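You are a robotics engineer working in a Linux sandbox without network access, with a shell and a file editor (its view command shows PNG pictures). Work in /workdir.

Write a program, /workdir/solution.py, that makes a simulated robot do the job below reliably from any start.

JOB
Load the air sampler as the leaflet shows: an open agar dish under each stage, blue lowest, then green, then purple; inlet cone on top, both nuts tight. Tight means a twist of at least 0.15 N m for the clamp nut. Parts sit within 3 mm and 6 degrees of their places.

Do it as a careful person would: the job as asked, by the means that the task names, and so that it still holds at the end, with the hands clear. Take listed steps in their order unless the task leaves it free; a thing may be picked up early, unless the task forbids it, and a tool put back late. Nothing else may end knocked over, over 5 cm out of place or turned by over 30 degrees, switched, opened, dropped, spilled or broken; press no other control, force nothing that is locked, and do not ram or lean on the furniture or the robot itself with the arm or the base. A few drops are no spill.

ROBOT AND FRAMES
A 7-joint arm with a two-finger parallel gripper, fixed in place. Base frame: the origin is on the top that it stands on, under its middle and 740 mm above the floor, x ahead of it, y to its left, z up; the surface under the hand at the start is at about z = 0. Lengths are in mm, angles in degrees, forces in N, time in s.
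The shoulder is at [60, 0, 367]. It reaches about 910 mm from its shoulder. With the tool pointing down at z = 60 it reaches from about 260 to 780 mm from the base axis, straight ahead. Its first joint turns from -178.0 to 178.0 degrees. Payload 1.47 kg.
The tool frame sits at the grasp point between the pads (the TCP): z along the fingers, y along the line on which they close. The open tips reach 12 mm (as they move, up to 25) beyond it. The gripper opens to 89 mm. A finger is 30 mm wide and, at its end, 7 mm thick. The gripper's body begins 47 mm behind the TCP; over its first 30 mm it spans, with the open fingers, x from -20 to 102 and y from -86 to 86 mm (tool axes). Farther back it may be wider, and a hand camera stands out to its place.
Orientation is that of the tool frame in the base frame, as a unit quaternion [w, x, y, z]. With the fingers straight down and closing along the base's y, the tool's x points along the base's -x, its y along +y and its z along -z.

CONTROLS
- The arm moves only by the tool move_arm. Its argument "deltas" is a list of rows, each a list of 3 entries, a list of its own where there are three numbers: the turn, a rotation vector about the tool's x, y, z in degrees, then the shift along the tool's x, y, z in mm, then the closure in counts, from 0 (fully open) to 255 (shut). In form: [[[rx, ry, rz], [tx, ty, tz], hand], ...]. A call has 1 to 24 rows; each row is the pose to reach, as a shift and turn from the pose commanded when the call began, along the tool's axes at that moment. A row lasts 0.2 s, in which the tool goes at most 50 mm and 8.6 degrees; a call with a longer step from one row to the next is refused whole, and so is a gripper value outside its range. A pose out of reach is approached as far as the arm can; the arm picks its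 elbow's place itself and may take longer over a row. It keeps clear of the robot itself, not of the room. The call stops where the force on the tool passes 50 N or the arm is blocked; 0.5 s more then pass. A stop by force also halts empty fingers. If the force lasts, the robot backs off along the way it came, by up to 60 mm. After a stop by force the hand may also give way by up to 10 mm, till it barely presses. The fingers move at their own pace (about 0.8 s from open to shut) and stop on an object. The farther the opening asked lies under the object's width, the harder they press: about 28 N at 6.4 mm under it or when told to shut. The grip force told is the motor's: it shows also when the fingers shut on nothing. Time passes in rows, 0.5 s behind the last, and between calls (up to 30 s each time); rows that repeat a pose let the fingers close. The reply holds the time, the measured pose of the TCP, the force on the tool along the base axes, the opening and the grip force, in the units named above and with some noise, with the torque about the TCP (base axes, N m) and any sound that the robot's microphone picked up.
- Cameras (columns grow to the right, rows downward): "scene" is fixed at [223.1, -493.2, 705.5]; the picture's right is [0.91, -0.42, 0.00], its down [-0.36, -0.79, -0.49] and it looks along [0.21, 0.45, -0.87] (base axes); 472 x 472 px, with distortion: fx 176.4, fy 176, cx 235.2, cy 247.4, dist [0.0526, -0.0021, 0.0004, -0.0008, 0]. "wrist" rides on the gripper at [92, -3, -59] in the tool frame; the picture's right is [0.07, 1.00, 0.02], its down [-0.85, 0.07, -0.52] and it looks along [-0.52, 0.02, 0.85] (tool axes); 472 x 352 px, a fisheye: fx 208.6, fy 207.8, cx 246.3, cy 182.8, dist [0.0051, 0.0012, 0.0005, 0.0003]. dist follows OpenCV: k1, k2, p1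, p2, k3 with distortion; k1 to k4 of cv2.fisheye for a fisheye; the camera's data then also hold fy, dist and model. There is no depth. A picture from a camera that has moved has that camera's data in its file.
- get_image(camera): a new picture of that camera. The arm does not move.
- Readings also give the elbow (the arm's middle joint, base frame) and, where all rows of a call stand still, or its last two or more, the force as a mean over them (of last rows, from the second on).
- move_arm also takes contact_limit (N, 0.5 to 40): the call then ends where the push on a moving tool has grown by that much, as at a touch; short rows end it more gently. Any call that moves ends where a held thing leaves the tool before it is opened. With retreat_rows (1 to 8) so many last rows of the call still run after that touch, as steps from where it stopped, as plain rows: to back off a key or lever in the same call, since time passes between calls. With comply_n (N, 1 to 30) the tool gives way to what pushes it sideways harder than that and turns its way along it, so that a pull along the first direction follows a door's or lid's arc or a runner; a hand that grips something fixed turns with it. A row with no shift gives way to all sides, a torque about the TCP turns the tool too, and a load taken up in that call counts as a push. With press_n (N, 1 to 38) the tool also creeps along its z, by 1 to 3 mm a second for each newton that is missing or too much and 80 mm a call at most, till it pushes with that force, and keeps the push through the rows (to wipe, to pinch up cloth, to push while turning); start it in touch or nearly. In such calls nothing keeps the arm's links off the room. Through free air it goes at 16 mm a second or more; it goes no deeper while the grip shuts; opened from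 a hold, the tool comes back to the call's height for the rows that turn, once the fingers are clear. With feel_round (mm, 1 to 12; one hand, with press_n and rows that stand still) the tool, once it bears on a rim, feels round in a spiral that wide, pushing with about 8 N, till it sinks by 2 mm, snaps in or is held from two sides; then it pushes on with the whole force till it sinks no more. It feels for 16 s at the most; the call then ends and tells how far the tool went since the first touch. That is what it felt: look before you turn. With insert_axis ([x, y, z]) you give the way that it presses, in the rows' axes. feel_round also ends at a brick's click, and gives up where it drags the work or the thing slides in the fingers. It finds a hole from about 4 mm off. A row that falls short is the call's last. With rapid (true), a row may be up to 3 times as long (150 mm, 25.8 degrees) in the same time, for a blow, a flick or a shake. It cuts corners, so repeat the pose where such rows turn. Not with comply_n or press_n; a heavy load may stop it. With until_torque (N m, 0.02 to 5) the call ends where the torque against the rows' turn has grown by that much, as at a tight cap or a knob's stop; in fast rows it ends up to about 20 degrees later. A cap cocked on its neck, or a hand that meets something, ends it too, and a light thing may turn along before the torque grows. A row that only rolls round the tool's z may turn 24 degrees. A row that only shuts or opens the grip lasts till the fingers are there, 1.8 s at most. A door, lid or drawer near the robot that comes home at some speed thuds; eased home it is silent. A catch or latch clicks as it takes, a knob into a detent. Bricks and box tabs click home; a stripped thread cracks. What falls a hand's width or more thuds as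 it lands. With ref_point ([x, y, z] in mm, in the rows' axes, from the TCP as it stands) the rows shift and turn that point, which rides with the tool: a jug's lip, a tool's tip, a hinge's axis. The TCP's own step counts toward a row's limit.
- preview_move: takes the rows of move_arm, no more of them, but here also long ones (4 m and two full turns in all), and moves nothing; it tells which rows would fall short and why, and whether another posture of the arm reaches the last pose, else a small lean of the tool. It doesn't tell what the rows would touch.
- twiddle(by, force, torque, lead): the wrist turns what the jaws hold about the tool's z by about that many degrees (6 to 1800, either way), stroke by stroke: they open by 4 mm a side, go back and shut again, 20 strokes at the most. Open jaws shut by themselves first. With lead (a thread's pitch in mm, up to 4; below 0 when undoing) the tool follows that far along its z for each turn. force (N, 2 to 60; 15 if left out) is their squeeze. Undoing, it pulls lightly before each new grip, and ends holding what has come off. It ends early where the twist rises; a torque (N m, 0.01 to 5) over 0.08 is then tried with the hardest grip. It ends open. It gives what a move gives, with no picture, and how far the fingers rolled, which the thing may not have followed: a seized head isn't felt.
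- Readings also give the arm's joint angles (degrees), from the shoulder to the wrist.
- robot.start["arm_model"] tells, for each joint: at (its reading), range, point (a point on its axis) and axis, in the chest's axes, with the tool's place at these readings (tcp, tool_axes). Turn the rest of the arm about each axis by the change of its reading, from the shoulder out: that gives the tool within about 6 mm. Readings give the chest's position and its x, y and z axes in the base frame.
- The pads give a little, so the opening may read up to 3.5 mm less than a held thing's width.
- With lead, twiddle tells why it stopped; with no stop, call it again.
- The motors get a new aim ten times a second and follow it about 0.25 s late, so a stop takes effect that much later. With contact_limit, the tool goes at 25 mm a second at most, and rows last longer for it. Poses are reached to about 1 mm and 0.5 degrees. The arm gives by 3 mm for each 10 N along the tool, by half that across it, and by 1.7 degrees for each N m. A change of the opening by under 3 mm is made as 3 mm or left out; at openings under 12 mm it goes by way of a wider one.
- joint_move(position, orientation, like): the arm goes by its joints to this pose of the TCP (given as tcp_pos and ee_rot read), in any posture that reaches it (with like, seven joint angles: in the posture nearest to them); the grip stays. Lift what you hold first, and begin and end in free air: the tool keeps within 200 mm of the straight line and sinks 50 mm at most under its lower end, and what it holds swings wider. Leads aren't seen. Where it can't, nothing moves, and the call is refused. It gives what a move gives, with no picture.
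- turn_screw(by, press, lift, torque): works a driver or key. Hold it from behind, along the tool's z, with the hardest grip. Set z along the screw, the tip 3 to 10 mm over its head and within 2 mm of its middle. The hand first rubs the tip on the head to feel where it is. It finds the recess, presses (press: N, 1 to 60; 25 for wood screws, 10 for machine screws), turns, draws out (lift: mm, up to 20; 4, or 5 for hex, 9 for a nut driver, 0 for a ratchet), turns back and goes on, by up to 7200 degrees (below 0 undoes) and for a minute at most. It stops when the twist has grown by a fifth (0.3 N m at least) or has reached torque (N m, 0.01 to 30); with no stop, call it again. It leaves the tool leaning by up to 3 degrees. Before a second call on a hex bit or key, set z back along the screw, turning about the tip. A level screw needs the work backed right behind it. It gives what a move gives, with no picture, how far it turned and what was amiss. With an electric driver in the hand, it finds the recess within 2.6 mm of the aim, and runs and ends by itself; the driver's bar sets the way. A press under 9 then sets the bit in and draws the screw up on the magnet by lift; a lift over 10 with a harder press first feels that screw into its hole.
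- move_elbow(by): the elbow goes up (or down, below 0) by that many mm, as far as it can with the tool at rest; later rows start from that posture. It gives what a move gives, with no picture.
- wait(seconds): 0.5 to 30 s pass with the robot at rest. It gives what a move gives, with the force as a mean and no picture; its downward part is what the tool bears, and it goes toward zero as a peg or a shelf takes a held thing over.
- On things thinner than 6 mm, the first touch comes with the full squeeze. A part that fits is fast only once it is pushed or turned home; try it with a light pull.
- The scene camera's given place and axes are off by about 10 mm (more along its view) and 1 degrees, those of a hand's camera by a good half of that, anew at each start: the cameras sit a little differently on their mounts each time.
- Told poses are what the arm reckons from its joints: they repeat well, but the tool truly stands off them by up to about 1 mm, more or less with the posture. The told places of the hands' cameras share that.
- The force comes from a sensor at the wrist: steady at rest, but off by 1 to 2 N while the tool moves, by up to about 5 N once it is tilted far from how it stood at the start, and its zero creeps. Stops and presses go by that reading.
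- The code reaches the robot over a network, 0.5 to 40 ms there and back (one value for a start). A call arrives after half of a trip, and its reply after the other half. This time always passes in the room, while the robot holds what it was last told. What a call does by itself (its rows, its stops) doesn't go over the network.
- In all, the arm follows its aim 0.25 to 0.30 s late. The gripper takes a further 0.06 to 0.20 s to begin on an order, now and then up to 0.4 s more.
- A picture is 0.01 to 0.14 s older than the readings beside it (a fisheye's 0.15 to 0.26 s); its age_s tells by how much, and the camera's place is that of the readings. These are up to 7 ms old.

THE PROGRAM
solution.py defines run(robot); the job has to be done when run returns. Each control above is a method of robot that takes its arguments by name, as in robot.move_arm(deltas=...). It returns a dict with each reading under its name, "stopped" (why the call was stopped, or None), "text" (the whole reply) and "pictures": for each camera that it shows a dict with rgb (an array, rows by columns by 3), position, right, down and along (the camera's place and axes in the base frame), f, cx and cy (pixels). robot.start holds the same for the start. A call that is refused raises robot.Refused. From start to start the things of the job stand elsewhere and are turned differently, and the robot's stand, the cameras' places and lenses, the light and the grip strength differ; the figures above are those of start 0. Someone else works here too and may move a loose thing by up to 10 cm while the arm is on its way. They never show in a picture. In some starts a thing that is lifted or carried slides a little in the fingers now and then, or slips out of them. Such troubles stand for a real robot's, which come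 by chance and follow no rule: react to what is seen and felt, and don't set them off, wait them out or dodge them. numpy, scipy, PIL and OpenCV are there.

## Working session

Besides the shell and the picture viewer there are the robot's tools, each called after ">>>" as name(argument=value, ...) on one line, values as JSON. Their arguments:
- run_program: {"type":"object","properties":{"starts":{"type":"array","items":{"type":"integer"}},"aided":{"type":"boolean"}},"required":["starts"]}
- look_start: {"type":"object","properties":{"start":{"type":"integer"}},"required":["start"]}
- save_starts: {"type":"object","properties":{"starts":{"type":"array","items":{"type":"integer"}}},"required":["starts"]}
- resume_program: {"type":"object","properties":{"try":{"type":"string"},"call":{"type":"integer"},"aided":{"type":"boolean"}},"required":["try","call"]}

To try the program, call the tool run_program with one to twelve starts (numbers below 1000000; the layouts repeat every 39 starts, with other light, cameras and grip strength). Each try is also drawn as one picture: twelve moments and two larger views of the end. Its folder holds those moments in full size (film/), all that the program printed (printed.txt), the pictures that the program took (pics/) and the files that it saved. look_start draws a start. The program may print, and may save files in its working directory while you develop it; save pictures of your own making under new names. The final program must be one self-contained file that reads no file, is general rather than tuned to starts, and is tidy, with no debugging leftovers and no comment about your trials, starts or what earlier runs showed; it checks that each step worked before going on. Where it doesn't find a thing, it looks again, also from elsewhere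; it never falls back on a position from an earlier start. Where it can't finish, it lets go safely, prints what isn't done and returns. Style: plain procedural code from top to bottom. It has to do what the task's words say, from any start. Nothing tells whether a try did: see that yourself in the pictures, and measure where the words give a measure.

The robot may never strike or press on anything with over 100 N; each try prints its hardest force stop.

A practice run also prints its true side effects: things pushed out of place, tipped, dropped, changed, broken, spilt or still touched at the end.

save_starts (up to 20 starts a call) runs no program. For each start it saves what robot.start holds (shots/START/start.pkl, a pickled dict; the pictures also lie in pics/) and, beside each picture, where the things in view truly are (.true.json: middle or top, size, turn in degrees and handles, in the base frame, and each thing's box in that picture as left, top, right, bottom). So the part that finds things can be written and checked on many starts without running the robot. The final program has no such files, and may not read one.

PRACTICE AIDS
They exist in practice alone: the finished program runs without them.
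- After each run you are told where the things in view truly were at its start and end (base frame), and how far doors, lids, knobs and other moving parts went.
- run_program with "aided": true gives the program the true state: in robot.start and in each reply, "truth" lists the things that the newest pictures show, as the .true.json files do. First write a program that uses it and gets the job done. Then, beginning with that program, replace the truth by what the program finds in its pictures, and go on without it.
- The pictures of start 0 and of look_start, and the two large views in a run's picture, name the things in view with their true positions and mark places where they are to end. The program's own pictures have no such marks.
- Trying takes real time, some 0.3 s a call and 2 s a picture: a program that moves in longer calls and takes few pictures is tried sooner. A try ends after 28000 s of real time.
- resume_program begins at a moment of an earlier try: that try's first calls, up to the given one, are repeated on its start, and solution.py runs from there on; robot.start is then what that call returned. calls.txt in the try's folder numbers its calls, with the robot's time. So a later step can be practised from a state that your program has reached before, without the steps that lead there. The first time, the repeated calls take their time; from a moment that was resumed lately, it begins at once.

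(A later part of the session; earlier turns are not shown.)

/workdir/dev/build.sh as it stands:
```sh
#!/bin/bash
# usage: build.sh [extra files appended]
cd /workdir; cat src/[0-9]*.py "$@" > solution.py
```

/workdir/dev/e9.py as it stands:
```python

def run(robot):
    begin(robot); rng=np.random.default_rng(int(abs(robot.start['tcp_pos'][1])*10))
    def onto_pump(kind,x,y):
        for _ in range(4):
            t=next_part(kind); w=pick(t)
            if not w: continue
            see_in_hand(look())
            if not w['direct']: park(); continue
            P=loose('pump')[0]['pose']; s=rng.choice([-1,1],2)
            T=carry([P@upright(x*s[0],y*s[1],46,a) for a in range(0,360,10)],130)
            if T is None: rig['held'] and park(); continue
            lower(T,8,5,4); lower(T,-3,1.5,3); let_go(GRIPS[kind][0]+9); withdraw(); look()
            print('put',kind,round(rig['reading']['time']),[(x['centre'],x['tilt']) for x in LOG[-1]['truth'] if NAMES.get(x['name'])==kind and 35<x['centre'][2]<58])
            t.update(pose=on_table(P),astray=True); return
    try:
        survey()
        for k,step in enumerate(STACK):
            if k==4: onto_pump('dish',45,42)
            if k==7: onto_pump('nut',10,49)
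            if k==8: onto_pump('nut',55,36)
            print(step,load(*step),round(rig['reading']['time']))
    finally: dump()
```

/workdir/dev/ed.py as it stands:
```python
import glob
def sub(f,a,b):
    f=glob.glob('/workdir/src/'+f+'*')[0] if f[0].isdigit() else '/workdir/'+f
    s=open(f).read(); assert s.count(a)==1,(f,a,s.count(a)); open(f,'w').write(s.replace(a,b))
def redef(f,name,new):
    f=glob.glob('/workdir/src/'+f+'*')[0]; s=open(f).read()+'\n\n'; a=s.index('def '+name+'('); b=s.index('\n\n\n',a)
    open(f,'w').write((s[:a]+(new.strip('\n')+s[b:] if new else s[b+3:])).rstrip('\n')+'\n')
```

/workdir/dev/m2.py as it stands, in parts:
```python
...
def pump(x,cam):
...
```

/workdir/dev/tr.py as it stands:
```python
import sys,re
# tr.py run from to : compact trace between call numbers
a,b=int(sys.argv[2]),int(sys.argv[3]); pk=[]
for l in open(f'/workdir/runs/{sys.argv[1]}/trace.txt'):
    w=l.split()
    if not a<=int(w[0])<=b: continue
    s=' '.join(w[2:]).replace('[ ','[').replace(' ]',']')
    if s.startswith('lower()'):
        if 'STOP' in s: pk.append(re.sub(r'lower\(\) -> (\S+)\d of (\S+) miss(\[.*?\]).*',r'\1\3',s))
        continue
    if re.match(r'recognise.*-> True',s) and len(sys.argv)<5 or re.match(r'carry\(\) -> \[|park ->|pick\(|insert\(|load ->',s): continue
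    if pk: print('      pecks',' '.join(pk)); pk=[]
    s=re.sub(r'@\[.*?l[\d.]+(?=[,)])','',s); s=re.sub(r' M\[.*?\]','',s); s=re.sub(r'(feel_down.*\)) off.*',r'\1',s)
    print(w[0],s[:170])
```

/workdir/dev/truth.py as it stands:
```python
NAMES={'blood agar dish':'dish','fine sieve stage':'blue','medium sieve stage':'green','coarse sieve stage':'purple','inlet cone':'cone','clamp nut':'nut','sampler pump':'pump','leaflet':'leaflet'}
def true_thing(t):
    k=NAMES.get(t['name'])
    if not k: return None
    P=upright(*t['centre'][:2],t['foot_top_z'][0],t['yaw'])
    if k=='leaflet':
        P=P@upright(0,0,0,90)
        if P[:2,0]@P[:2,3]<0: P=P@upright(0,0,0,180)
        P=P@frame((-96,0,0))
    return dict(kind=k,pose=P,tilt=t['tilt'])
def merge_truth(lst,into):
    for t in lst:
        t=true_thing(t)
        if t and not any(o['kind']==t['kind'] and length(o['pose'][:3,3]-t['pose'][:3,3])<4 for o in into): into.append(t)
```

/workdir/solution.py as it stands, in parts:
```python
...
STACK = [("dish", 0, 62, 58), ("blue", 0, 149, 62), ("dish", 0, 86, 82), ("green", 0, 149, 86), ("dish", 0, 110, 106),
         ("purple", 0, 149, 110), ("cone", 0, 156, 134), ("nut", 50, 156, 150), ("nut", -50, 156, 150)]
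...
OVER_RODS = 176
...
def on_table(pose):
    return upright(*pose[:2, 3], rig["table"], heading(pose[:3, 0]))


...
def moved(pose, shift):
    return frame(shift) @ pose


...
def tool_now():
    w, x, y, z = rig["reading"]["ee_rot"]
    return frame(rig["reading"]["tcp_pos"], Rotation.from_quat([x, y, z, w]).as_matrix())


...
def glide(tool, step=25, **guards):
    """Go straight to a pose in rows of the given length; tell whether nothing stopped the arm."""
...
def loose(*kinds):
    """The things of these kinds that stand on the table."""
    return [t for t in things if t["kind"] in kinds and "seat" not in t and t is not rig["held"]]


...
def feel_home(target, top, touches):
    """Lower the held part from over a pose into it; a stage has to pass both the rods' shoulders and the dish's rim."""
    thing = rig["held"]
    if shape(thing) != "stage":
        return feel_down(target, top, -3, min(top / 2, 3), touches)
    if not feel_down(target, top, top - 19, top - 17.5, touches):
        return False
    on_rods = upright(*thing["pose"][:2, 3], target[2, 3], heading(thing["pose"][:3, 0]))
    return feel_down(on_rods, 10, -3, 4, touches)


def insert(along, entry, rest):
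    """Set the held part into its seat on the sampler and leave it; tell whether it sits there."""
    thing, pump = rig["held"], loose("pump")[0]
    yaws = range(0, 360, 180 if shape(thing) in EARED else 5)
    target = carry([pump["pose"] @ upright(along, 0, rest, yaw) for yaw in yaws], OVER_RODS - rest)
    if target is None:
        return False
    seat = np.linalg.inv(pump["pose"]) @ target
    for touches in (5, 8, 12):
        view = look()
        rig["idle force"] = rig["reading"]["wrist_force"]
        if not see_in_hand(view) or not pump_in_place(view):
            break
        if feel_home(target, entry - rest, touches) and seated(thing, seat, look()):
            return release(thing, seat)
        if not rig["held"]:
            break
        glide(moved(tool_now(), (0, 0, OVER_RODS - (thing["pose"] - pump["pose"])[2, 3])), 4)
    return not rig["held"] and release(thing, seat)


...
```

>>> run_program(starts=[41,44], aided=true)

```text
start 41: the program ran to its end; ended at 1479 s after 835 calls; force stops 0; side effects: none; picture: runs/036_start41/film.png
truly, at the start (base frame, mm): blood agar dish middle [485.0, -288.0, 5.0], turned -7.0 degrees; fine sieve stage middle [170.0, -218.0, 10.0], turned -159.0 degrees; blood agar dish middle [620.0, -189.0, 5.0], turned -151.0 degrees; medium sieve stage middle [-99.0, -200.0, 10.0], turned 165.0 degrees; blood agar dish middle [708.0, -223.0, 5.0], turned 172.0 degrees; coarse sieve stage middle [185.0, -400.0, 10.0], turned -30.0 degrees; inlet cone middle [-7.0, -334.0, 23.0], turned 169.0 degrees; clamp nut middle [594.0, -239.0, 7.0], turned -149.0 degrees; clamp nut middle [451.0, 3.0, 7.0], turned -78.0 degrees
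truly, at the end (base frame, mm): fine sieve stage middle [320.0, -303.0, 72.0], turned 54.0 degrees; medium sieve stage middle [321.0, -303.0, 96.0], turned 54.0 degrees; coarse sieve stage middle [320.0, -303.0, 120.0], turned -126.0 degrees; inlet cone middle [321.0, -302.0, 157.0], turned -126.0 degrees; clamp nut middle [350.0, -262.0, 151.0], turned -39.0 degrees; clamp nut middle [291.0, -343.0, 151.0], turned 35.0 degrees; sampler pump middle [320.0, -302.0, 76.0], turned -126.0 degrees; leaflet middle [405.0, -527.0, 131.0], turned -167.0 degrees
('dish', 0, 62, 58) True 130
('blue', 0, 149, 62) True 189
('dish', 0, 86, 82) True 232
('green', 0, 149, 86) True 329
put dish 369 [([328.0, -364.0, 53.0], 0)]
('dish', 0, 110, 106) True 431
('purple', 0, 149, 110) True 777
('cone', 0, 156, 134) True 825
('nut', 50, 156, 150) True 1170
('nut', -50, 156, 150) True 1478

start 44: the program ran to its end; ended at 1144 s after 659 calls; force stops 0; side effects: none; picture: runs/036_start44/film.png
truly, at the start (base frame, mm): blood agar dish middle [328.0, 204.0, -3.0], turned -85.0 degrees; fine sieve stage middle [216.0, -115.0, 3.0], turned -142.0 degrees; blood agar dish middle [693.0, 241.0, -3.0], turned -2.0 degrees; medium sieve stage middle [297.0, -194.0, 3.0], turned 75.0 degrees; blood agar dish middle [592.0, 76.0, -3.0], turned 78.0 degrees; coarse sieve stage middle [188.0, 65.0, 3.0], turned -172.0 degrees; inlet cone middle [163.0, -407.0, 16.0], turned 7.0 degrees; clamp nut middle [575.0, 264.0, -1.0], turned 13.0 degrees; clamp nut middle [551.0, 176.0, -1.0], turned -135.0 degrees; sampler pump middle [461.0, 17.0, 69.0], turned -138.0 degrees
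truly, at the end (base frame, mm): fine sieve stage middle [460.0, 17.0, 65.0], turned 42.0 degrees; medium sieve stage middle [460.0, 18.0, 89.0], turned -138.0 degrees; coarse sieve stage middle [461.0, 17.0, 113.0], turned -138.0 degrees; inlet cone middle [460.0, 18.0, 150.0], turned 42.0 degrees; clamp nut middle [423.0, -16.0, 144.0], turned -175.0 degrees; clamp nut middle [497.0, 51.0, 144.0], turned 9.0 degrees; sampler pump middle [460.0, 17.0, 69.0], turned -138.0 degrees; leaflet middle [579.0, -267.0, 123.0], turned -146.0 degrees
('dish', 0, 62, 58) True 142
('blue', 0, 149, 62) True 239
('dish', 0, 86, 82) True 283
('green', 0, 149, 86) True 338
put dish 377 [([460.0, 17.0, 55.0], 0), ([466.0, 78.0, 45.0], 0)]
('dish', 0, 110, 106) True 436
('purple', 0, 149, 110) True 530
('cone', 0, 156, 134) True 582
('nut', 50, 156, 150) True 865
('nut', -50, 156, 150) True 1144
```

```bash
cd /workdir/dev && python3 summ.py 036 4 | cut -c1-330; python3 tr.py 036_start41 285 400 | cut -c1-260 | head -40
```

```text
036_start41 T di:1, bl:0,1, di:1, gr:P0,1, di:Fr!2, pu:0,5X,0,8X,0,12X,i!PCF0,1, co:1,PPPP nu:5X,5,PPPP nu:1,
036_start44 T di:g!p!1, bl:P0,1, di:1, gr:0,1, di:Fr!2, pu:P0,2, co:1,PPPP nu:1,PPPP nu:1,
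289 seated(dish, [0. -0. 106.] y-70.0 l0.0, view56) -> True off[1. -1.2 0.1 1.1 0.1 -0.] like0.73 ERR[-1. 1.5 0.2] yaw0.0 tilt0
289 insert -> True
289 load(purple, 0, 149, 110)
289 grasps(purple) -> [21]
303 grip(purple) -> True op60.1 F[0.0, -0.4, -1.0] g22.3
303 pick -> way cost30 lean180 direct=True
305 see_in_hand(view59) -> True [-0.2 0.4 26.3] swing[-0.2 0.3] like0.71 ERR[-0.9 -0.1 1.] yaw-0.2 tilt1
310 see_in_hand(view60) -> True [0.1 0.2 26.5] swing[-0. 0.3] like0.66 ERR[-0.1 -0.6 -0.1] yaw0.1 tilt0
310 pump_in_place(view60) -> True off[-0.2, -0.31, -0.06] like0.82 ERR[0.2 -0.8 0.2] yaw0.1 tilt0
314 feel_down() -> True (39, 20, 21.5, 5)
      pecks 8.7[0.5 -0.4] 9.0[-0.2 -0.9] 8.8[0.8 -0.8] 8.6[0.6 -1.] 8.7[0.1 -0.7]
332 feel_down() -> False (10, -3, 4, 5)
335 see_in_hand(view61) -> True [0.8 0.2 26.5] swing[-6.3 0.2] like0.70 ERR[0.6 0.5 6.2] yaw0.0 tilt6
335 pump_in_place(view61) -> True off[0.13, -0.28, -0.01] like0.81 ERR[0.3 -0.5 0.2] yaw0.1 tilt0
341 feel_down() -> True (39, 20, 21.5, 8)
      pecks 8.8[0.3 -0.4] 9.0[-1.2 -0.8] 8.6[-1. -0.7] 8.8[-1.1 0.2] 8.7[-0.7 -0.2] 8.6[-0.9 -0.9] 8.7[-0.9 -0.7] 8.9[-0.6 -0.2]
371 feel_down() -> False (10, -3, 4, 8)
374 see_in_hand(view62) -> True [-0.7 0.3 26.4] swing[2.3 0.1] like0.66 ERR[-0.5 -2. 9.4] yaw0.3 tilt9
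374 pump_in_place(view62) -> True off[0.1, -0.37, -0.06] like0.83 ERR[0.4 -0.6 0.2] yaw0.1 tilt0
378 feel_down() -> True (39, 20, 21.5, 12)
```

```bash
cd /workdir/dev && python3 - <<'E'
from ed import *
sub('60','10, -3, 4, touches)','10, -3, 4, 7)')
sub('60','''        glide(moved(tool_now(), (0, 0, OVER_RODS - (thing["pose"] - pump["pose"])[2, 3])), 4)
''','''        reached = (thing["pose"] - pump["pose"])[2, 3]
        glide(moved(tool_now(), (0, 0, OVER_RODS - reached)), 4)
        if reached < entry - 20:
            break
''')
sub('dev/e9.py',"t.update(pose=on_table(P),astray=True); return","t['tries']=5; return")
sub('dev/e9.py','''        for k,step in enumerate(STACK):
            if k==4: onto_pump('dish',45,42)
            if k==7: onto_pump('nut',10,49)
            if k==8: onto_pump('nut',55,36)
''','''        onto_pump('nut',15,48); onto_pump('nut',57,38)
        for k,step in enumerate(STACK):
            if k==7:
                for t in loose('nut'): t.update(pose=on_table(loose('pump')[0]['pose']),astray=True,tries=0)
''')
E
cd ..; dev/build.sh dev/truth.py dev/trace.py dev/topple.py dev/e9.py; python3 -c "import ast;ast.parse(open('solution.py').read())"; sed -n '/^ 33[1-3] /p' runs/036_start41/trace.txt | cut -c1-160 | head -5
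```

```text
 332  494.7       lower() -> 8.75 of -3 miss[ 0.1 -0.7] F[1.5, -1.5, -1.8] M[0.07, -0.01, 0.1] g22.3 STOP
 332  494.7     feel_down() -> False (10, -3, 4, 5) off[-0.49, 0.55] [0.1, -0.71]
```

>>> run_program(starts=[42,47], aided=true)

```text
start 42: the program ran to its end; ended at 1279 s after 702 calls; force stops 0; side effects: none; picture: runs/037_start42/film.png
truly, at the start (base frame, mm): blood agar dish middle [663.0, 96.0, 4.0], turned 17.0 degrees; fine sieve stage middle [367.0, -227.0, 10.0], turned -12.0 degrees; blood agar dish middle [422.0, 263.0, 4.0], turned 171.0 degrees; medium sieve stage middle [303.0, -110.0, 10.0], turned -163.0 degrees; blood agar dish middle [707.0, 309.0, 4.0], turned 61.0 degrees; coarse sieve stage middle [480.0, -126.0, 10.0], turned 73.0 degrees; inlet cone middle [292.0, -352.0, 23.0], turned 126.0 degrees; clamp nut middle [634.0, 269.0, 6.0], turned -80.0 degrees; clamp nut middle [369.0, 147.0, 6.0], turned -163.0 degrees; sampler pump middle [432.0, 29.0, 76.0], turned -136.0 degrees; leaflet middle [656.0, -188.0, 131.0], turned -129.0 degrees
truly, at the end (base frame, mm): fine sieve stage middle [431.0, 30.0, 72.0], turned 44.0 degrees; medium sieve stage middle [431.0, 29.0, 96.0], turned -136.0 degrees; coarse sieve stage middle [431.0, 29.0, 120.0], turned 45.0 degrees; inlet cone middle [431.0, 29.0, 157.0], turned -136.0 degrees; clamp nut middle [396.0, -6.0, 151.0], turned -139.0 degrees; clamp nut middle [467.0, 64.0, 151.0], turned -139.0 degrees; sampler pump middle [431.0, 29.0, 76.0], turned -135.0 degrees; leaflet middle [656.0, -188.0, 131.0], turned -129.0 degrees
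put nut 122 [([387.0, 53.0, 54.0], 0)]
put nut 159 [([364.0, 17.0, 54.0], 0), ([388.0, 54.0, 54.0], 0)]
('dish', 0, 62, 58) True 201
('blue', 0, 149, 62) True 264
('dish', 0, 86, 82) True 303
('green', 0, 149, 86) True 360
('dish', 0, 110, 106) True 412
('purple', 0, 149, 110) True 468
('cone', 0, 156, 134) True 517
('nut', 50, 156, 150) True 923
('nut', -50, 156, 150) True 1279

start 47: the program ran to its end; ended at 1359 s after 756 calls; force stops 0; side effects: none; picture: runs/037_start47/film.png
truly, at the start (base frame, mm): blood agar dish middle [470.0, 103.0, 0.0], turned -139.0 degrees; fine sieve stage middle [161.0, -393.0, 6.0], turned 148.0 degrees; blood agar dish middle [398.0, 230.0, 0.0], turned -5.0 degrees; medium sieve stage middle [438.0, -151.0, 6.0], turned -103.0 degrees; blood agar dish middle [326.0, 406.0, 0.0], turned 85.0 degrees; coarse sieve stage middle [233.0, -184.0, 6.0], turned -53.0 degrees; inlet cone middle [301.0, -397.0, 19.0], turned 130.0 degrees; clamp nut middle [405.0, 173.0, 2.0], turned -70.0 degrees; clamp nut middle [451.0, 293.0, 2.0], turned -6.0 degrees; sampler pump middle [373.0, 7.0, 72.0], turned -82.0 degrees
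truly, at the end (base frame, mm): fine sieve stage middle [372.0, 6.0, 68.0], turned 98.0 degrees; medium sieve stage middle [373.0, 7.0, 92.0], turned -82.0 degrees; coarse sieve stage middle [373.0, 7.0, 116.0], turned -81.0 degrees; inlet cone middle [373.0, 7.0, 153.0], turned 99.0 degrees; clamp nut middle [380.0, -43.0, 147.0], turned -35.0 degrees; sampler pump middle [372.0, 7.0, 72.0], turned -82.0 degrees; leaflet middle [669.0, 32.0, 127.0], turned -79.0 degrees
put nut 124 [([418.0, 28.0, 50.0], 0)]
put nut 160 [([418.0, 28.0, 50.0], 0), ([327.0, 59.0, 50.0], 0)]
('dish', 0, 62, 58) True 200
('blue', 0, 149, 62) True 286
('dish', 0, 86, 82) True 327
('green', 0, 149, 86) True 387
('dish', 0, 110, 106) True 426
('purple', 0, 149, 110) True 481
('cone', 0, 156, 134) True 567
('nut', 50, 156, 150) True 849
('nut', -50, 156, 150) True 1359
```

```bash
cd /workdir/dev && python3 summ.py 037 6 | cut -c1-330; python3 tr.py 037_start47 440 760 | grep -v "^[0-9]* recognise" | cut -c1-200 | tail -42
```

```text
037_start42 T di:3, bl:0,3, di:1, gr:0,1, di:3, pu:0,1, co:1, nu:Fr!r!r!Fr!r!Pr!p!Fr!1, nu:p!Fr!r!p!Fr!r!g!p!Fr!P1,
      573 966.7 travel([ 12.7 7.3 -0. 162.9 0. 9.8 -110. ]) -> False
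      640 1074.7 travel([ 14.6 -15.8 -3.3 170.6 -52.6 22.4 106. ]) -> False
037_start47 T di:3, bl:4,4, di:1, gr:1,2, di:1, pu:0,1, co:g!p!F2, nu:Fr!Fr!r!r!r!Pp!1, nu:p!Fr!p!Fp!Fr!p!Fp!FP1,
      359 495.8 ! move_arm stopped in row 5: the held thing left the tool; the commanded pose is now the measured one [301.0, -396.6, 112.5] op 16.0 g 0.2
      532 856.9 travel([ 24.1 -15.9 -2.4 171.4 -52.3 23.2 -70. ]) -> False
      533 859.2 travel([ 29.5 -13.1 -4.6 168. -47.8 28. -62. ]) -> False
      534 861.4 travel([ 38.2 -9.6 1.9 169.7 -71.6 36.2 -34.5]) -> False
      535 863.6 travel([ 38.2 -9.6 1.9 169.7 -71.6 36.2 145.5]) -> False
      559 908.7 travel([ 27.4 -14.5 1.4 168.6 -39.7 31.7 -56. ]) -> False
594 grasps(nut) -> [14]
597 travel([26.2 -15.3 2.4 169.5 -40.4 30.7 -58.]) -> False
598 travel([23.2 -18.7 3.4 173.2 -44. 26.6 -66.]) -> False
603 pick -> None
603 find_again(nut)
619 see_how_it_lies(nut, [3]) -> 0.75 [326.2 58.4 39.5] y7.6 l0.0 ERR[-0.8 -0.6 -2.5] yaw0.0 tilt0
619 find_again -> None
619 grasps(nut) -> [13]
624 pick -> None
624 find_again(nut)
642 see_how_it_lies(nut, [3]) -> 0.04 [302.7 -116.6 10.2] y0.0 l180.0 ERR[-24.3 -175.6 -31.8] yaw0.0 tilt0
654 see_how_it_lies(nut, [3]) -> 0.74 [326.2 58.4 39.5] y9.2 l0.0 ERR[-0.8 -0.6 -2.5] yaw0.0 tilt0
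654 find_again -> None
654 grasps(nut) -> [13]
657 travel([32.8 -14.1 -4.2 168.1 -41.5 32.8 -54.]) -> False
662 pick -> None
662 find_again(nut)
680 see_how_it_lies(nut, [3]) -> 0.05 [311.9 -117.1 7.] y-98.2 l90.0 ERR[-15.1 -176.1 -35.] yaw-0.0 tilt0
692 see_how_it_lies(nut, [3]) -> 0.76 [326.4 58.6 39.5] y16.1 l0.0 ERR[-0.6 -0.4 -2.5] yaw0.0 tilt0
692 find_again -> None
692 grasps(nut) -> [12]
706 grip(nut) -> True op26.8 F[-0.1, -0.1, -0.6] g22.3
706 pick -> way cost318 lean160 direct=False
708 see_in_hand(view131) -> True [3.6 0.4 33.4] swing[-20.4 0.1] like0.57 ERR[0.2 -0.1 0.4] yaw0.0 tilt0
708 park()
712 see_in_hand(view132) -> True [3.6 0.4 33.2] swing[-20.4 0.1] like0.57 ERR[-0.3 -0.7 0.4] yaw0.0 tilt1
      pecks 0.9[0.1 -0.3]
717 grasps(nut) -> [36]
730 grip(nut) -> True op26.5 F[0.5, -0.9, -0.2] g21.3
730 pick -> way cost32 lean180 direct=True
732 see_in_hand(view135) -> True [0.3 0.4 33.4] swing[-0.9 0.3] like0.69 ERR[-0.5 -0.6 1.2] yaw0.0 tilt1
738 see_in_hand(view136) -> True [0.2 0.6 33.5] swing[-0.7 0.2] like0.71 ERR[0.1 0.4 0.6] yaw0.0 tilt1
738 pump_in_place(view136) -> True off[0.15, 0.03, -0.04] like0.78 ERR[0.2 0.2 -0.5] yaw0.3 tilt0
      pecks 1.0[-0.5 -0.2]
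743 feel_down() -> True (6, -3, 3.0, 5)
745 seated(nut, [-50. 0. 150.] y85.0 l0.0, view137) -> True off[0.3 0.3 1. 0.6 0.2 -0.] like0.71 ERR[-0.5 0.6 -0.5] yaw0.0 tilt0
749 ! twiddle fingers rolled: 900.0 | strokes: 6 [379.3, -42.2, 174.5] op 40.5 g 0.1
750 ! twiddle fingers rolled: 900.0 | strokes: 6 [379.2, -42.2, 172.0] op 38.5 g 0.0
751 ! twiddle fingers rolled: 68.0 | strokes: 2 [379.5, -42.1, 171.2] op 37.5 g 0.0
751 screw(5.19) -> ['5.19', '0']
756 seated(nut, [-50. 0. 144.5] y85.0 l0.0, view138) -> True off[0.2 -0.2 0.1 0.7 0.3 0.2] like0.73 ERR[-0.5 0.6 -0.] yaw0.0 tilt0
756 insert -> True
```

```bash
cd /workdir && dev/build.sh dev/truth.py dev/trace.py && python3 -c "import ast;ast.parse(open('solution.py').read())"; df -h /workdir | tail -1
```

```text
/dev/vda        252G  7.2G   75G   9% /
```

>>> run_program(starts=[1,2,35,23,83,84,85,87,88,89,90,91], aided=true)

```text
start 1: the program ran to its end; ended at 917 s after 445 calls; force stops 0; side effects: none; picture: runs/038_start1/film.png
truly, at the start (base frame, mm): blood agar dish middle [300.0, 347.0, -1.0], turned 119.0 degrees; fine sieve stage middle [394.0, -23.0, 5.0], turned -62.0 degrees; blood agar dish middle [85.0, 550.0, -1.0], turned 132.0 degrees; medium sieve stage middle [191.0, -289.0, 5.0], turned -118.0 degrees; blood agar dish middle [238.0, 423.0, -1.0], turned 70.0 degrees; coarse sieve stage middle [174.0, -5.0, 5.0], turned -59.0 degrees; inlet cone middle [373.0, -223.0, 18.0], turned -71.0 degrees; clamp nut middle [231.0, 548.0, 1.0], turned -67.0 degrees; clamp nut middle [331.0, 535.0, 1.0], turned -22.0 degrees; sampler pump middle [306.0, 169.0, 71.0], turned -73.0 degrees; leaflet middle [504.0, 211.0, 125.0], turned -73.0 degrees
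truly, at the end (base frame, mm): fine sieve stage middle [306.0, 169.0, 67.0], turned 107.0 degrees; medium sieve stage middle [306.0, 170.0, 91.0], turned 107.0 degrees; coarse sieve stage middle [306.0, 169.0, 115.0], turned 107.0 degrees; inlet cone middle [306.0, 169.0, 152.0], turned -74.0 degrees; clamp nut middle [292.0, 217.0, 145.0], turned -47.0 degrees; clamp nut middle [320.0, 121.0, 145.0], turned -64.0 degrees; sampler pump middle [306.0, 169.0, 71.0], turned -73.0 degrees; leaflet middle [504.0, 211.0, 125.0], turned -73.0 degrees

start 2: the program ran to its end; ended at 953 s after 429 calls; force stops 0; side effects: none; picture: runs/038_start2/film.png
truly, at the start (base frame, mm): blood agar dish middle [485.0, -288.0, -2.0], turned -7.0 degrees; fine sieve stage middle [170.0, -218.0, 3.0], turned -159.0 degrees; blood agar dish middle [620.0, -189.0, -2.0], turned -151.0 degrees; medium sieve stage middle [-99.0, -200.0, 3.0], turned 165.0 degrees; blood agar dish middle [708.0, -223.0, -2.0], turned 172.0 degrees; coarse sieve stage middle [185.0, -400.0, 3.0], turned -30.0 degrees; inlet cone middle [-7.0, -334.0, 16.0], turned 169.0 degrees; clamp nut middle [594.0, -239.0, 0.0], turned -149.0 degrees; clamp nut middle [451.0, 3.0, 0.0], turned -78.0 degrees; leaflet middle [405.0, -527.0, 124.0], turned -167.0 degrees; sampler pump middle [320.0, -302.0, 70.0], turned -126.0 degrees
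truly, at the end (base frame, mm): fine sieve stage middle [320.0, -303.0, 65.0], turned 54.0 degrees; medium sieve stage middle [319.0, -302.0, 89.0], turned 54.0 degrees; coarse sieve stage middle [320.0, -303.0, 113.0], turned -126.0 degrees; inlet cone middle [320.0, -302.0, 150.0], turned -126.0 degrees; clamp nut middle [349.0, -262.0, 144.0], turned -61.0 degrees; clamp nut middle [291.0, -343.0, 144.0], turned 111.0 degrees; sampler pump middle [320.0, -302.0, 70.0], turned -126.0 degrees; leaflet middle [405.0, -527.0, 124.0], turned -167.0 degrees

start 35: the program ran to its end; ended at 977 s after 489 calls; force stops 0; side effects: none; picture: runs/038_start35/film.png
truly, at the start (base frame, mm): blood agar dish middle [668.0, 324.0, 0.0], turned -47.0 degrees; fine sieve stage middle [307.0, 166.0, 6.0], turned 4.0 degrees; blood agar dish middle [717.0, 100.0, 0.0], turned 51.0 degrees; medium sieve stage middle [381.0, -72.0, 6.0], turned -143.0 degrees; blood agar dish middle [478.0, 414.0, 0.0], turned -75.0 degrees; coarse sieve stage middle [190.0, 16.0, 6.0], turned -36.0 degrees; inlet cone middle [462.0, -208.0, 19.0], turned -96.0 degrees; clamp nut middle [823.0, 316.0, 2.0], turned 139.0 degrees; clamp nut middle [727.0, 190.0, 2.0], turned -21.0 degrees; leaflet middle [816.0, -41.0, 126.0], turned -134.0 degrees; sampler pump middle [606.0, 118.0, 72.0], turned -98.0 degrees
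truly, at the end (base frame, mm): fine sieve stage middle [605.0, 118.0, 68.0], turned 81.0 degrees; medium sieve stage middle [605.0, 118.0, 91.0], turned -98.0 degrees; coarse sieve stage middle [605.0, 118.0, 115.0], turned 82.0 degrees; inlet cone middle [606.0, 118.0, 152.0], turned -98.0 degrees; clamp nut middle [598.0, 69.0, 146.0], turned 123.0 degrees; clamp nut middle [613.0, 168.0, 146.0], turned 40.0 degrees; sampler pump middle [606.0, 118.0, 72.0], turned -98.0 degrees; leaflet middle [816.0, -41.0, 126.0], turned -134.0 degrees

start 23: the program ran to its end; ended at 993 s after 479 calls; force stops 0; side effects: none; picture: runs/038_start23/film.png
truly, at the start (base frame, mm): blood agar dish middle [591.0, -17.0, -2.0], turned -54.0 degrees; fine sieve stage middle [55.0, -332.0, 4.0], turned 139.0 degrees; blood agar dish middle [692.0, -117.0, -2.0], turned -44.0 degrees; medium sieve stage middle [329.0, -244.0, 4.0], turned 147.0 degrees; blood agar dish middle [548.0, -231.0, -2.0], turned 25.0 degrees; coarse sieve stage middle [285.0, 33.0, 4.0], turned -122.0 degrees; inlet cone middle [350.0, -421.0, 17.0], turned -86.0 degrees; clamp nut middle [626.0, 42.0, 0.0], turned 99.0 degrees; clamp nut middle [610.0, 140.0, 0.0], turned -173.0 degrees; sampler pump middle [460.0, -151.0, 70.0], turned -150.0 degrees; leaflet middle [626.0, -365.0, 125.0], turned -149.0 degrees
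truly, at the end (base frame, mm): fine sieve stage middle [460.0, -150.0, 66.0], turned -150.0 degrees; medium sieve stage middle [460.0, -151.0, 90.0], turned -150.0 degrees; coarse sieve stage middle [460.0, -150.0, 114.0], turned -150.0 degrees; inlet cone middle [459.0, -152.0, 151.0], turned 30.0 degrees; clamp nut middle [503.0, -126.0, 144.0], turned 119.0 degrees; clamp nut middle [416.0, -176.0, 144.0], turned 116.0 degrees; sampler pump middle [460.0, -151.0, 70.0], turned -150.0 degrees; leaflet middle [626.0, -365.0, 125.0], turned -149.0 degrees

start 83: the program ran to its end; ended at 979 s after 476 calls; force stops 0; side effects: none; picture: runs/038_start83/film.png
truly, at the start (base frame, mm): blood agar dish middle [328.0, 204.0, 3.0], turned -85.0 degrees; fine sieve stage middle [216.0, -115.0, 8.0], turned -142.0 degrees; blood agar dish middle [693.0, 241.0, 3.0], turned -2.0 degrees; medium sieve stage middle [297.0, -195.0, 8.0], turned 75.0 degrees; blood agar dish middle [592.0, 75.0, 3.0], turned 78.0 degrees; coarse sieve stage middle [188.0, 65.0, 8.0], turned -172.0 degrees; inlet cone middle [163.0, -407.0, 21.0], turned 7.0 degrees; clamp nut middle [575.0, 264.0, 5.0], turned 13.0 degrees; clamp nut middle [551.0, 176.0, 5.0], turned -135.0 degrees; sampler pump middle [461.0, 17.0, 74.0], turned -138.0 degrees
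truly, at the end (base frame, mm): fine sieve stage middle [461.0, 17.0, 70.0], turned -138.0 degrees; medium sieve stage middle [461.0, 18.0, 94.0], turned -137.0 degrees; coarse sieve stage middle [461.0, 18.0, 118.0], turned -138.0 degrees; inlet cone middle [461.0, 17.0, 155.0], turned 42.0 degrees; clamp nut middle [424.0, -17.0, 148.0], turned -84.0 degrees; clamp nut middle [497.0, 51.0, 149.0], turned 165.0 degrees; sampler pump middle [460.0, 17.0, 74.0], turned -138.0 degrees; leaflet middle [579.0, -267.0, 129.0], turned -146.0 degrees

start 84: the program ran to its end; ended at 930 s after 443 calls; force stops 0; side effects: none; picture: runs/038_start84/film.png
truly, at the start (base frame, mm): blood agar dish middle [283.0, 171.0, 2.0], turned -145.0 degrees; fine sieve stage middle [356.0, -211.0, 8.0], turned -51.0 degrees; blood agar dish middle [400.0, 215.0, 2.0], turned -20.0 degrees; medium sieve stage middle [592.0, -22.0, 8.0], turned -66.0 degrees; blood agar dish middle [523.0, 72.0, 2.0], turned 56.0 degrees; coarse sieve stage middle [472.0, -155.0, 8.0], turned -19.0 degrees; inlet cone middle [586.0, -224.0, 21.0], turned -107.0 degrees; clamp nut middle [141.0, 37.0, 4.0], turned 160.0 degrees; clamp nut middle [326.0, 384.0, 4.0], turned 88.0 degrees; sampler pump middle [371.0, 59.0, 74.0], turned -40.0 degrees; leaflet middle [655.0, 190.0, 128.0], turned -52.0 degrees
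truly, at the end (base frame, mm): fine sieve stage middle [371.0, 59.0, 70.0], turned -39.0 degrees; medium sieve stage middle [372.0, 59.0, 93.0], turned -40.0 degrees; coarse sieve stage middle [372.0, 59.0, 117.0], turned -40.0 degrees; inlet cone middle [372.0, 59.0, 154.0], turned -39.0 degrees; clamp nut middle [333.0, 91.0, 148.0], turned -167.0 degrees; clamp nut middle [410.0, 27.0, 148.0], turned -82.0 degrees; sampler pump middle [371.0, 59.0, 74.0], turned -40.0 degrees; leaflet middle [655.0, 190.0, 128.0], turned -52.0 degrees

start 85: the program ran to its end; ended at 913 s after 441 calls; force stops 0; side effects: none; picture: runs/038_start85/film.png
truly, at the start (base frame, mm): blood agar dish middle [517.0, 469.0, -3.0], turned 139.0 degrees; fine sieve stage middle [227.0, -179.0, 2.0], turned -166.0 degrees; blood agar dish middle [284.0, 609.0, -3.0], turned 15.0 degrees; medium sieve stage middle [384.0, 27.0, 2.0], turned 60.0 degrees; blood agar dish middle [302.0, 453.0, -3.0], turned -43.0 degrees; coarse sieve stage middle [201.0, 138.0, 2.0], turned -116.0 degrees; inlet cone middle [434.0, -191.0, 15.0], turned -79.0 degrees; clamp nut middle [470.0, 331.0, -1.0], turned 138.0 degrees; clamp nut middle [204.0, 475.0, -1.0], turned -26.0 degrees; sampler pump middle [376.0, 275.0, 68.0], turned -79.0 degrees
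truly, at the end (base frame, mm): fine sieve stage middle [376.0, 276.0, 64.0], turned -79.0 degrees; medium sieve stage middle [376.0, 275.0, 88.0], turned 101.0 degrees; coarse sieve stage middle [375.0, 275.0, 112.0], turned -79.0 degrees; inlet cone middle [376.0, 276.0, 149.0], turned -79.0 degrees; clamp nut middle [366.0, 324.0, 143.0], turned -149.0 degrees; clamp nut middle [385.0, 226.0, 143.0], turned -81.0 degrees; sampler pump middle [376.0, 275.0, 68.0], turned -79.0 degrees; leaflet middle [650.0, 158.0, 123.0], turned -91.0 degrees

start 87: the program ran to its end; ended at 1090 s after 538 calls; force stops 0; side effects: none; picture: runs/038_start87/film.png
truly, at the start (base frame, mm): blood agar dish middle [223.0, 491.0, 0.0], turned -147.0 degrees; fine sieve stage middle [444.0, 53.0, 6.0], turned -91.0 degrees; blood agar dish middle [460.0, 506.0, 0.0], turned 98.0 degrees; medium sieve stage middle [332.0, 364.0, 6.0], turned 59.0 degrees; blood agar dish middle [578.0, 482.0, 0.0], turned -30.0 degrees; coarse sieve stage middle [118.0, -182.0, 6.0], turned 128.0 degrees; inlet cone middle [358.0, -47.0, 19.0], turned 72.0 degrees; clamp nut middle [493.0, 173.0, 2.0], turned 95.0 degrees; clamp nut middle [373.0, 565.0, 2.0], turned 59.0 degrees; sampler pump middle [356.0, 166.0, 72.0], turned -100.0 degrees; leaflet middle [666.0, 214.0, 127.0], turned -96.0 degrees
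truly, at the end (base frame, mm): fine sieve stage middle [357.0, 166.0, 68.0], turned -100.0 degrees; medium sieve stage middle [356.0, 166.0, 92.0], turned 80.0 degrees; coarse sieve stage middle [355.0, 166.0, 116.0], turned -99.0 degrees; inlet cone middle [355.0, 166.0, 153.0], turned 80.0 degrees; clamp nut middle [364.0, 215.0, 146.0], turned 142.0 degrees; clamp nut middle [348.0, 116.0, 146.0], turned -15.0 degrees; sampler pump middle [356.0, 165.0, 72.0], turned -100.0 degrees; leaflet middle [666.0, 214.0, 127.0], turned -96.0 degrees

start 88: the program ran to its end; ended at 901 s after 430 calls; force stops 0; side effects: none; picture: runs/038_start88/film.png
truly, at the start (base frame, mm): blood agar dish middle [554.0, -421.0, 2.0], turned -59.0 degrees; fine sieve stage middle [-40.0, -235.0, 7.0], turned 147.0 degrees; blood agar dish middle [681.0, -289.0, 2.0], turned 72.0 degrees; medium sieve stage middle [241.0, -80.0, 7.0], turned 19.0 degrees; blood agar dish middle [284.0, -438.0, 2.0], turned -54.0 degrees; coarse sieve stage middle [120.0, -315.0, 7.0], turned -128.0 degrees; inlet cone middle [61.0, -538.0, 20.0], turned 85.0 degrees; clamp nut middle [479.0, -246.0, 4.0], turned -3.0 degrees; clamp nut middle [331.0, -403.0, 4.0], turned -162.0 degrees; sampler pump middle [328.0, -312.0, 73.0], turned -179.0 degrees
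truly, at the end (base frame, mm): fine sieve stage middle [328.0, -311.0, 69.0], turned -180.0 degrees; medium sieve stage middle [328.0, -311.0, 93.0], turned 1.0 degrees; coarse sieve stage middle [328.0, -312.0, 117.0], turned 1.0 degrees; inlet cone middle [327.0, -311.0, 154.0], turned -179.0 degrees; clamp nut middle [278.0, -312.0, 147.0], turned -68.0 degrees; clamp nut middle [378.0, -311.0, 148.0], turned -118.0 degrees; sampler pump middle [328.0, -311.0, 73.0], turned -179.0 degrees; leaflet middle [404.0, -622.0, 128.0], turned -179.0 degrees

start 89: the program ran to its end; ended at 953 s after 463 calls; force stops 0; side effects: none; picture: runs/038_start89/film.png
truly, at the start (base frame, mm): blood agar dish middle [502.0, 33.0, 5.0], turned 35.0 degrees; fine sieve stage middle [177.0, -125.0, 10.0], turned -89.0 degrees; blood agar dish middle [463.0, 307.0, 5.0], turned -74.0 degrees; medium sieve stage middle [231.0, 96.0, 10.0], turned 56.0 degrees; blood agar dish middle [420.0, 594.0, 5.0], turned 63.0 degrees; coarse sieve stage middle [430.0, -106.0, 10.0], turned -92.0 degrees; inlet cone middle [223.0, -238.0, 23.0], turned 62.0 degrees; clamp nut middle [514.0, 169.0, 7.0], turned -159.0 degrees; clamp nut middle [192.0, 422.0, 7.0], turned 103.0 degrees; sampler pump middle [411.0, 161.0, 77.0], turned -77.0 degrees
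truly, at the end (base frame, mm): fine sieve stage middle [411.0, 161.0, 72.0], turned 103.0 degrees; medium sieve stage middle [410.0, 162.0, 96.0], turned 104.0 degrees; coarse sieve stage middle [411.0, 161.0, 120.0], turned -77.0 degrees; inlet cone middle [411.0, 161.0, 157.0], turned 103.0 degrees; clamp nut middle [399.0, 210.0, 151.0], turned -82.0 degrees; clamp nut middle [422.0, 113.0, 151.0], turned 36.0 degrees; sampler pump middle [410.0, 161.0, 77.0], turned -77.0 degrees; leaflet middle [658.0, -18.0, 131.0], turned -103.0 degrees

start 90: the program ran to its end; ended at 942 s after 438 calls; force stops 0; side effects: none; picture: runs/038_start90/film.png
truly, at the start (base frame, mm): blood agar dish middle [373.0, 221.0, 4.0], turned -113.0 degrees; fine sieve stage middle [159.0, -225.0, 9.0], turned -117.0 degrees; blood agar dish middle [72.0, 297.0, 4.0], turned 78.0 degrees; medium sieve stage middle [396.0, 117.0, 9.0], turned -66.0 degrees; blood agar dish middle [252.0, 458.0, 4.0], turned -42.0 degrees; coarse sieve stage middle [314.0, -317.0, 9.0], turned -10.0 degrees; inlet cone middle [318.0, -140.0, 22.0], turned 58.0 degrees; clamp nut middle [154.0, 153.0, 6.0], turned 131.0 degrees; clamp nut middle [300.0, 403.0, 6.0], turned -39.0 degrees; leaflet middle [555.0, 36.0, 130.0], turned -90.0 degrees; sampler pump middle [280.0, 9.0, 76.0], turned -74.0 degrees
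truly, at the end (base frame, mm): fine sieve stage middle [279.0, 10.0, 71.0], turned 105.0 degrees; medium sieve stage middle [279.0, 10.0, 95.0], turned -75.0 degrees; coarse sieve stage middle [280.0, 10.0, 119.0], turned -75.0 degrees; inlet cone middle [280.0, 8.0, 156.0], turned -75.0 degrees; clamp nut middle [266.0, 58.0, 150.0], turned 134.0 degrees; clamp nut middle [293.0, -39.0, 150.0], turned 119.0 degrees; sampler pump middle [280.0, 9.0, 76.0], turned -74.0 degrees; leaflet middle [555.0, 36.0, 130.0], turned -90.0 degrees
Not done: tighten both nuts; see the cone and the nuts in place

start 91: the program ran to its end; ended at 944 s after 450 calls; force stops 0; side effects: none; picture: runs/038_start91/film.png
truly, at the start (base frame, mm): blood agar dish middle [539.0, 25.0, -3.0], turned 84.0 degrees; fine sieve stage middle [395.0, -3.0, 2.0], turned -131.0 degrees; blood agar dish middle [764.0, 96.0, -3.0], turned -65.0 degrees; medium sieve stage middle [184.0, -232.0, 2.0], turned -110.0 degrees; blood agar dish middle [619.0, -15.0, -3.0], turned 174.0 degrees; coarse sieve stage middle [368.0, -209.0, 2.0], turned -166.0 degrees; inlet cone middle [157.0, -399.0, 15.0], turned 144.0 degrees; clamp nut middle [585.0, 160.0, -1.0], turned 10.0 degrees; clamp nut middle [671.0, 67.0, -1.0], turned -172.0 degrees
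truly, at the end (base frame, mm): fine sieve stage middle [525.0, -149.0, 64.0], turned -153.0 degrees; medium sieve stage middle [525.0, -149.0, 88.0], turned 27.0 degrees; coarse sieve stage middle [523.0, -149.0, 112.0], turned 27.0 degrees; inlet cone middle [524.0, -150.0, 149.0], turned -152.0 degrees; clamp nut middle [480.0, -172.0, 143.0], turned -52.0 degrees; clamp nut middle [569.0, -126.0, 143.0], turned 176.0 degrees; sampler pump middle [524.0, -149.0, 68.0], turned -153.0 degrees; leaflet middle [604.0, -328.0, 123.0], turned -162.0 degrees
```

```bash
cd /workdir/dev && python3 summ.py 038 3 | cut -c1-250; tail -42 ../runs/038_start90/trace.txt | cut -c1-210 | grep -v "screw(\|tighten(" 
```

```text
038_start1 T di:1, bl:0,1, di:1, gr:0,1, di:1, pu:P0,3, co:1, nu:g!p!1, nu:1, 0.59/0.22 0.52/0.22 0.03/0.22 t917.1
038_start2 T di:1, bl:0,1, di:1, gr:P0,1, di:1, pu:0,1, co:1, nu:1, nu:1, 0.76/0.22 0.33/0.22 0.03/0.22 t953.2
038_start23 T di:1, bl:i!F0,1, di:1, gr:0,1, di:1, pu:0,3, co:1, nu:1, nu:1, 0.65/0.22 0.48/0.22 0.06/0.22 t993.4
      99 148.3 ! joint_move heard: thud | stopped: the held thing left the tool; the commanded pose is now the measured one [290.2, -320.5, 201.1] op 52.5 g 0.0
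      284 408.1 !REFUSED joint_move it found no way there; nothing moved
      290 421.6 !REFUSED joint_move it found no way there; nothing moved
038_start35 T di:1, bl:5X,1,2, di:1, gr:0,1, di:1, pu:P0,1, co:1, nu:3, nu:P1, 0.67/0.22 0.54/0.22 0.00/0.22 t976.9
038_start83 T di:1, bl:P1,2, di:1, gr:0,1, di:g!p!1, pu:P0,1, co:1, nu:3, nu:2, 0.74/0.22 0.73/0.22 0.03/0.22 t978.8
038_start84 T di:1, bl:g!p!0,2, di:1, gr:0,1, di:1, pu:0,1, co:1, nu:P1, nu:1, 0.71/0.22 0.34/0.22 0.05/0.22s! t930.1
      3 1.9 !REFUSED joint_move it found no way there; nothing moved
      309 436.8 travel([ 2.1 3.8 0.7 165.3 10.1 45.7 3.4]) -> False
038_start85 T di:1, bl:0,1, di:1, gr:0,1, di:1, pu:P0,2, co:g!p!1, nu:1, nu:2, 0.62/0.22 0.53/0.22 0.06/0.22 t912.6
038_start87 T di:1, bl:0,1, di:1, gr:0,7X,i!PCF0,4, di:1, pu:P0,1, co:1, nu:1, nu:1, 0.67/0.22 0.29/0.20 0.12/0.22 t1089.7
038_start88 T di:1, bl:0,1, di:1, gr:P0,1, di:1, pu:0,1, co:1, nu:1, nu:2, 0.66/0.22 0.42/0.22 0.00/0.22 t901.0
038_start89 T di:1, bl:P1,1, di:1, gr:P2,1, di:1, pu:0,1, co:p!1, nu:1, nu:1, 0.75/0.22 0.23/0.21 t953.1
038_start90 T di:1, bl:1,2, di:1, gr:2,1, di:2, pu:1,1, co:1, nu:P1, nu:3, 0.68/0.22 0/0 0.00/0.22 0/0 0.00/0.22 0/0 t942.3
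038_start91 T di:1, bl:g!p!F5X,0,1, di:1, gr:0,1, di:1, pu:0,1, co:1, nu:1, nu:1, 0.60/0.22 0.55/0.22 0.03/0.22 t944.3
      99 151.6 ! move_arm stopped in row 6: the held thing left the tool; the commanded pose is now the measured one [393.0, -3.7, 83.6] op 52.4 g 0.0
 387  682.9       lower() -> 8.40 of 8.098132577896099 miss[ 0.5 -0.4] F[-0.4, -0.1, -0.3] M[0.0, -0.05, -0.01] g20.0
 388  683.7       lower() -> 8.20 of 7.798132577896098 miss[ 0.4 -0.6] F[0.0, 0.2, -0.3] M[-0.04, 0.01, -0.01] g19.9
 389  685.4       lower() -> 6.60 of -3 miss[ 1.1 -1.5] F[-0.3, 0.0, 0.4] M[0.0, 0.01, -0.01] g19.8 STOP
 390  686.5       lower() -> 9.30 of 9.198851989849294 miss[-0.3  0.2] F[0.0, 0.2, -0.4] M[-0.03, 0.01, -0.02] g19.8
 391  690.3       lower() -> -0.00 of -3 miss[-0.9  0.7] F[0.0, -0.3, -0.2] M[0.0, -0.05, -0.02] g18.6 STOP
 391  690.3     feel_down() -> True (6, -3, 3.0, 5) off[-1.06, 0.24] [-0.88, 0.65]
 393  691.3     seated(nut@[291.8 -38.3 146.7] y-109.1 l0.3, [-50.   0. 150.] y145.0 l0.0, view71) -> True off[-0.1 -1.2  0.1 -0.3 -0.3  0.1] like0.69 ERR[-0.3  0.1 -0.3] yaw0.0 tilt0
 397  699.3       ! twiddle fingers rolled: 890.0 | strokes: 6 [292.3, -38.5, 176.5] op 39.2 g 0.1
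 398  764.0       ! twiddle fingers rolled: 920.0 | strokes: 6 [292.1, -38.5, 173.5] op 38.3 g 0.1
 399  831.6       ! twiddle fingers rolled: 50.0 | strokes: 1 [292.0, -38.5, 173.1] op 38.0 g 0.2
 404  848.8     seated(nut@[292.7 -38.9 146.7] y-109.2 l0.0, [-50.    0.  144.5] y145.0 l0.0, view72) -> True off[-0.3 -0.2  0.  -0.7 -0.7  0.1] like0.83 ERR[-0.4  0.1 -0.8] yaw0.0 tilt0
 404  848.8   insert -> True 
 404  848.8 load -> True 
 408  853.6     pump_in_place(view73) -> True off[0.48, 0.27, -0.19] like0.82 ERR[-1.3  0.6 -0.3] yaw-0.4 tilt0
 409  857.2   reach_round(nut) -> True 
 410  857.2     ! twiddle fingers rolled: 245.0 | strokes: 4 | stopped: the twist at the wrist rose to the torque asked for [292.5, -38.3, 172.9] op 40.3 g 0.0
 412  888.3 tighten -> ['0.68', '0.22'] 
 413  889.5   reach_round(nut) -> False 
 415  891.5 tighten -> ['0', '0'] 
 419  895.5     pump_in_place(view74) -> True off[0.3, 0.51, -0.18] like0.82 ERR[-1.5  0.4 -0.3] yaw-0.4 tilt0
 420  899.1   reach_round(nut) -> True 
 421  899.1     ! twiddle fingers rolled: 1.0 | strokes: 2 | stopped: the twist at the wrist rose to the torque asked for [292.3, -39.0, 173.3] op 38.3 g 0.0
 423  913.0 tighten -> ['0.00', '0.22'] 
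 424  914.2   reach_round(nut) -> False 
 426  916.2 tighten -> ['0', '0'] 
 430  919.3     pump_in_place(view75) -> True off[0.34, 0.46, -0.21] like0.82 ERR[-1.5  0.4 -0.3] yaw-0.5 tilt0
 431  923.0   reach_round(nut) -> True 
 432  923.0     ! twiddle fingers rolled: 1.0 | strokes: 2 | stopped: the twist at the wrist rose to the torque asked for [292.1, -38.4, 172.8] op 39.2 g 0.1
 434  937.0 tighten -> ['0.00', '0.22'] 
 435  938.2   reach_round(nut) -> False 
 437  940.2 tighten -> ['0', '0'] 
 438  942.3 END cpu 92 pictures 76
```

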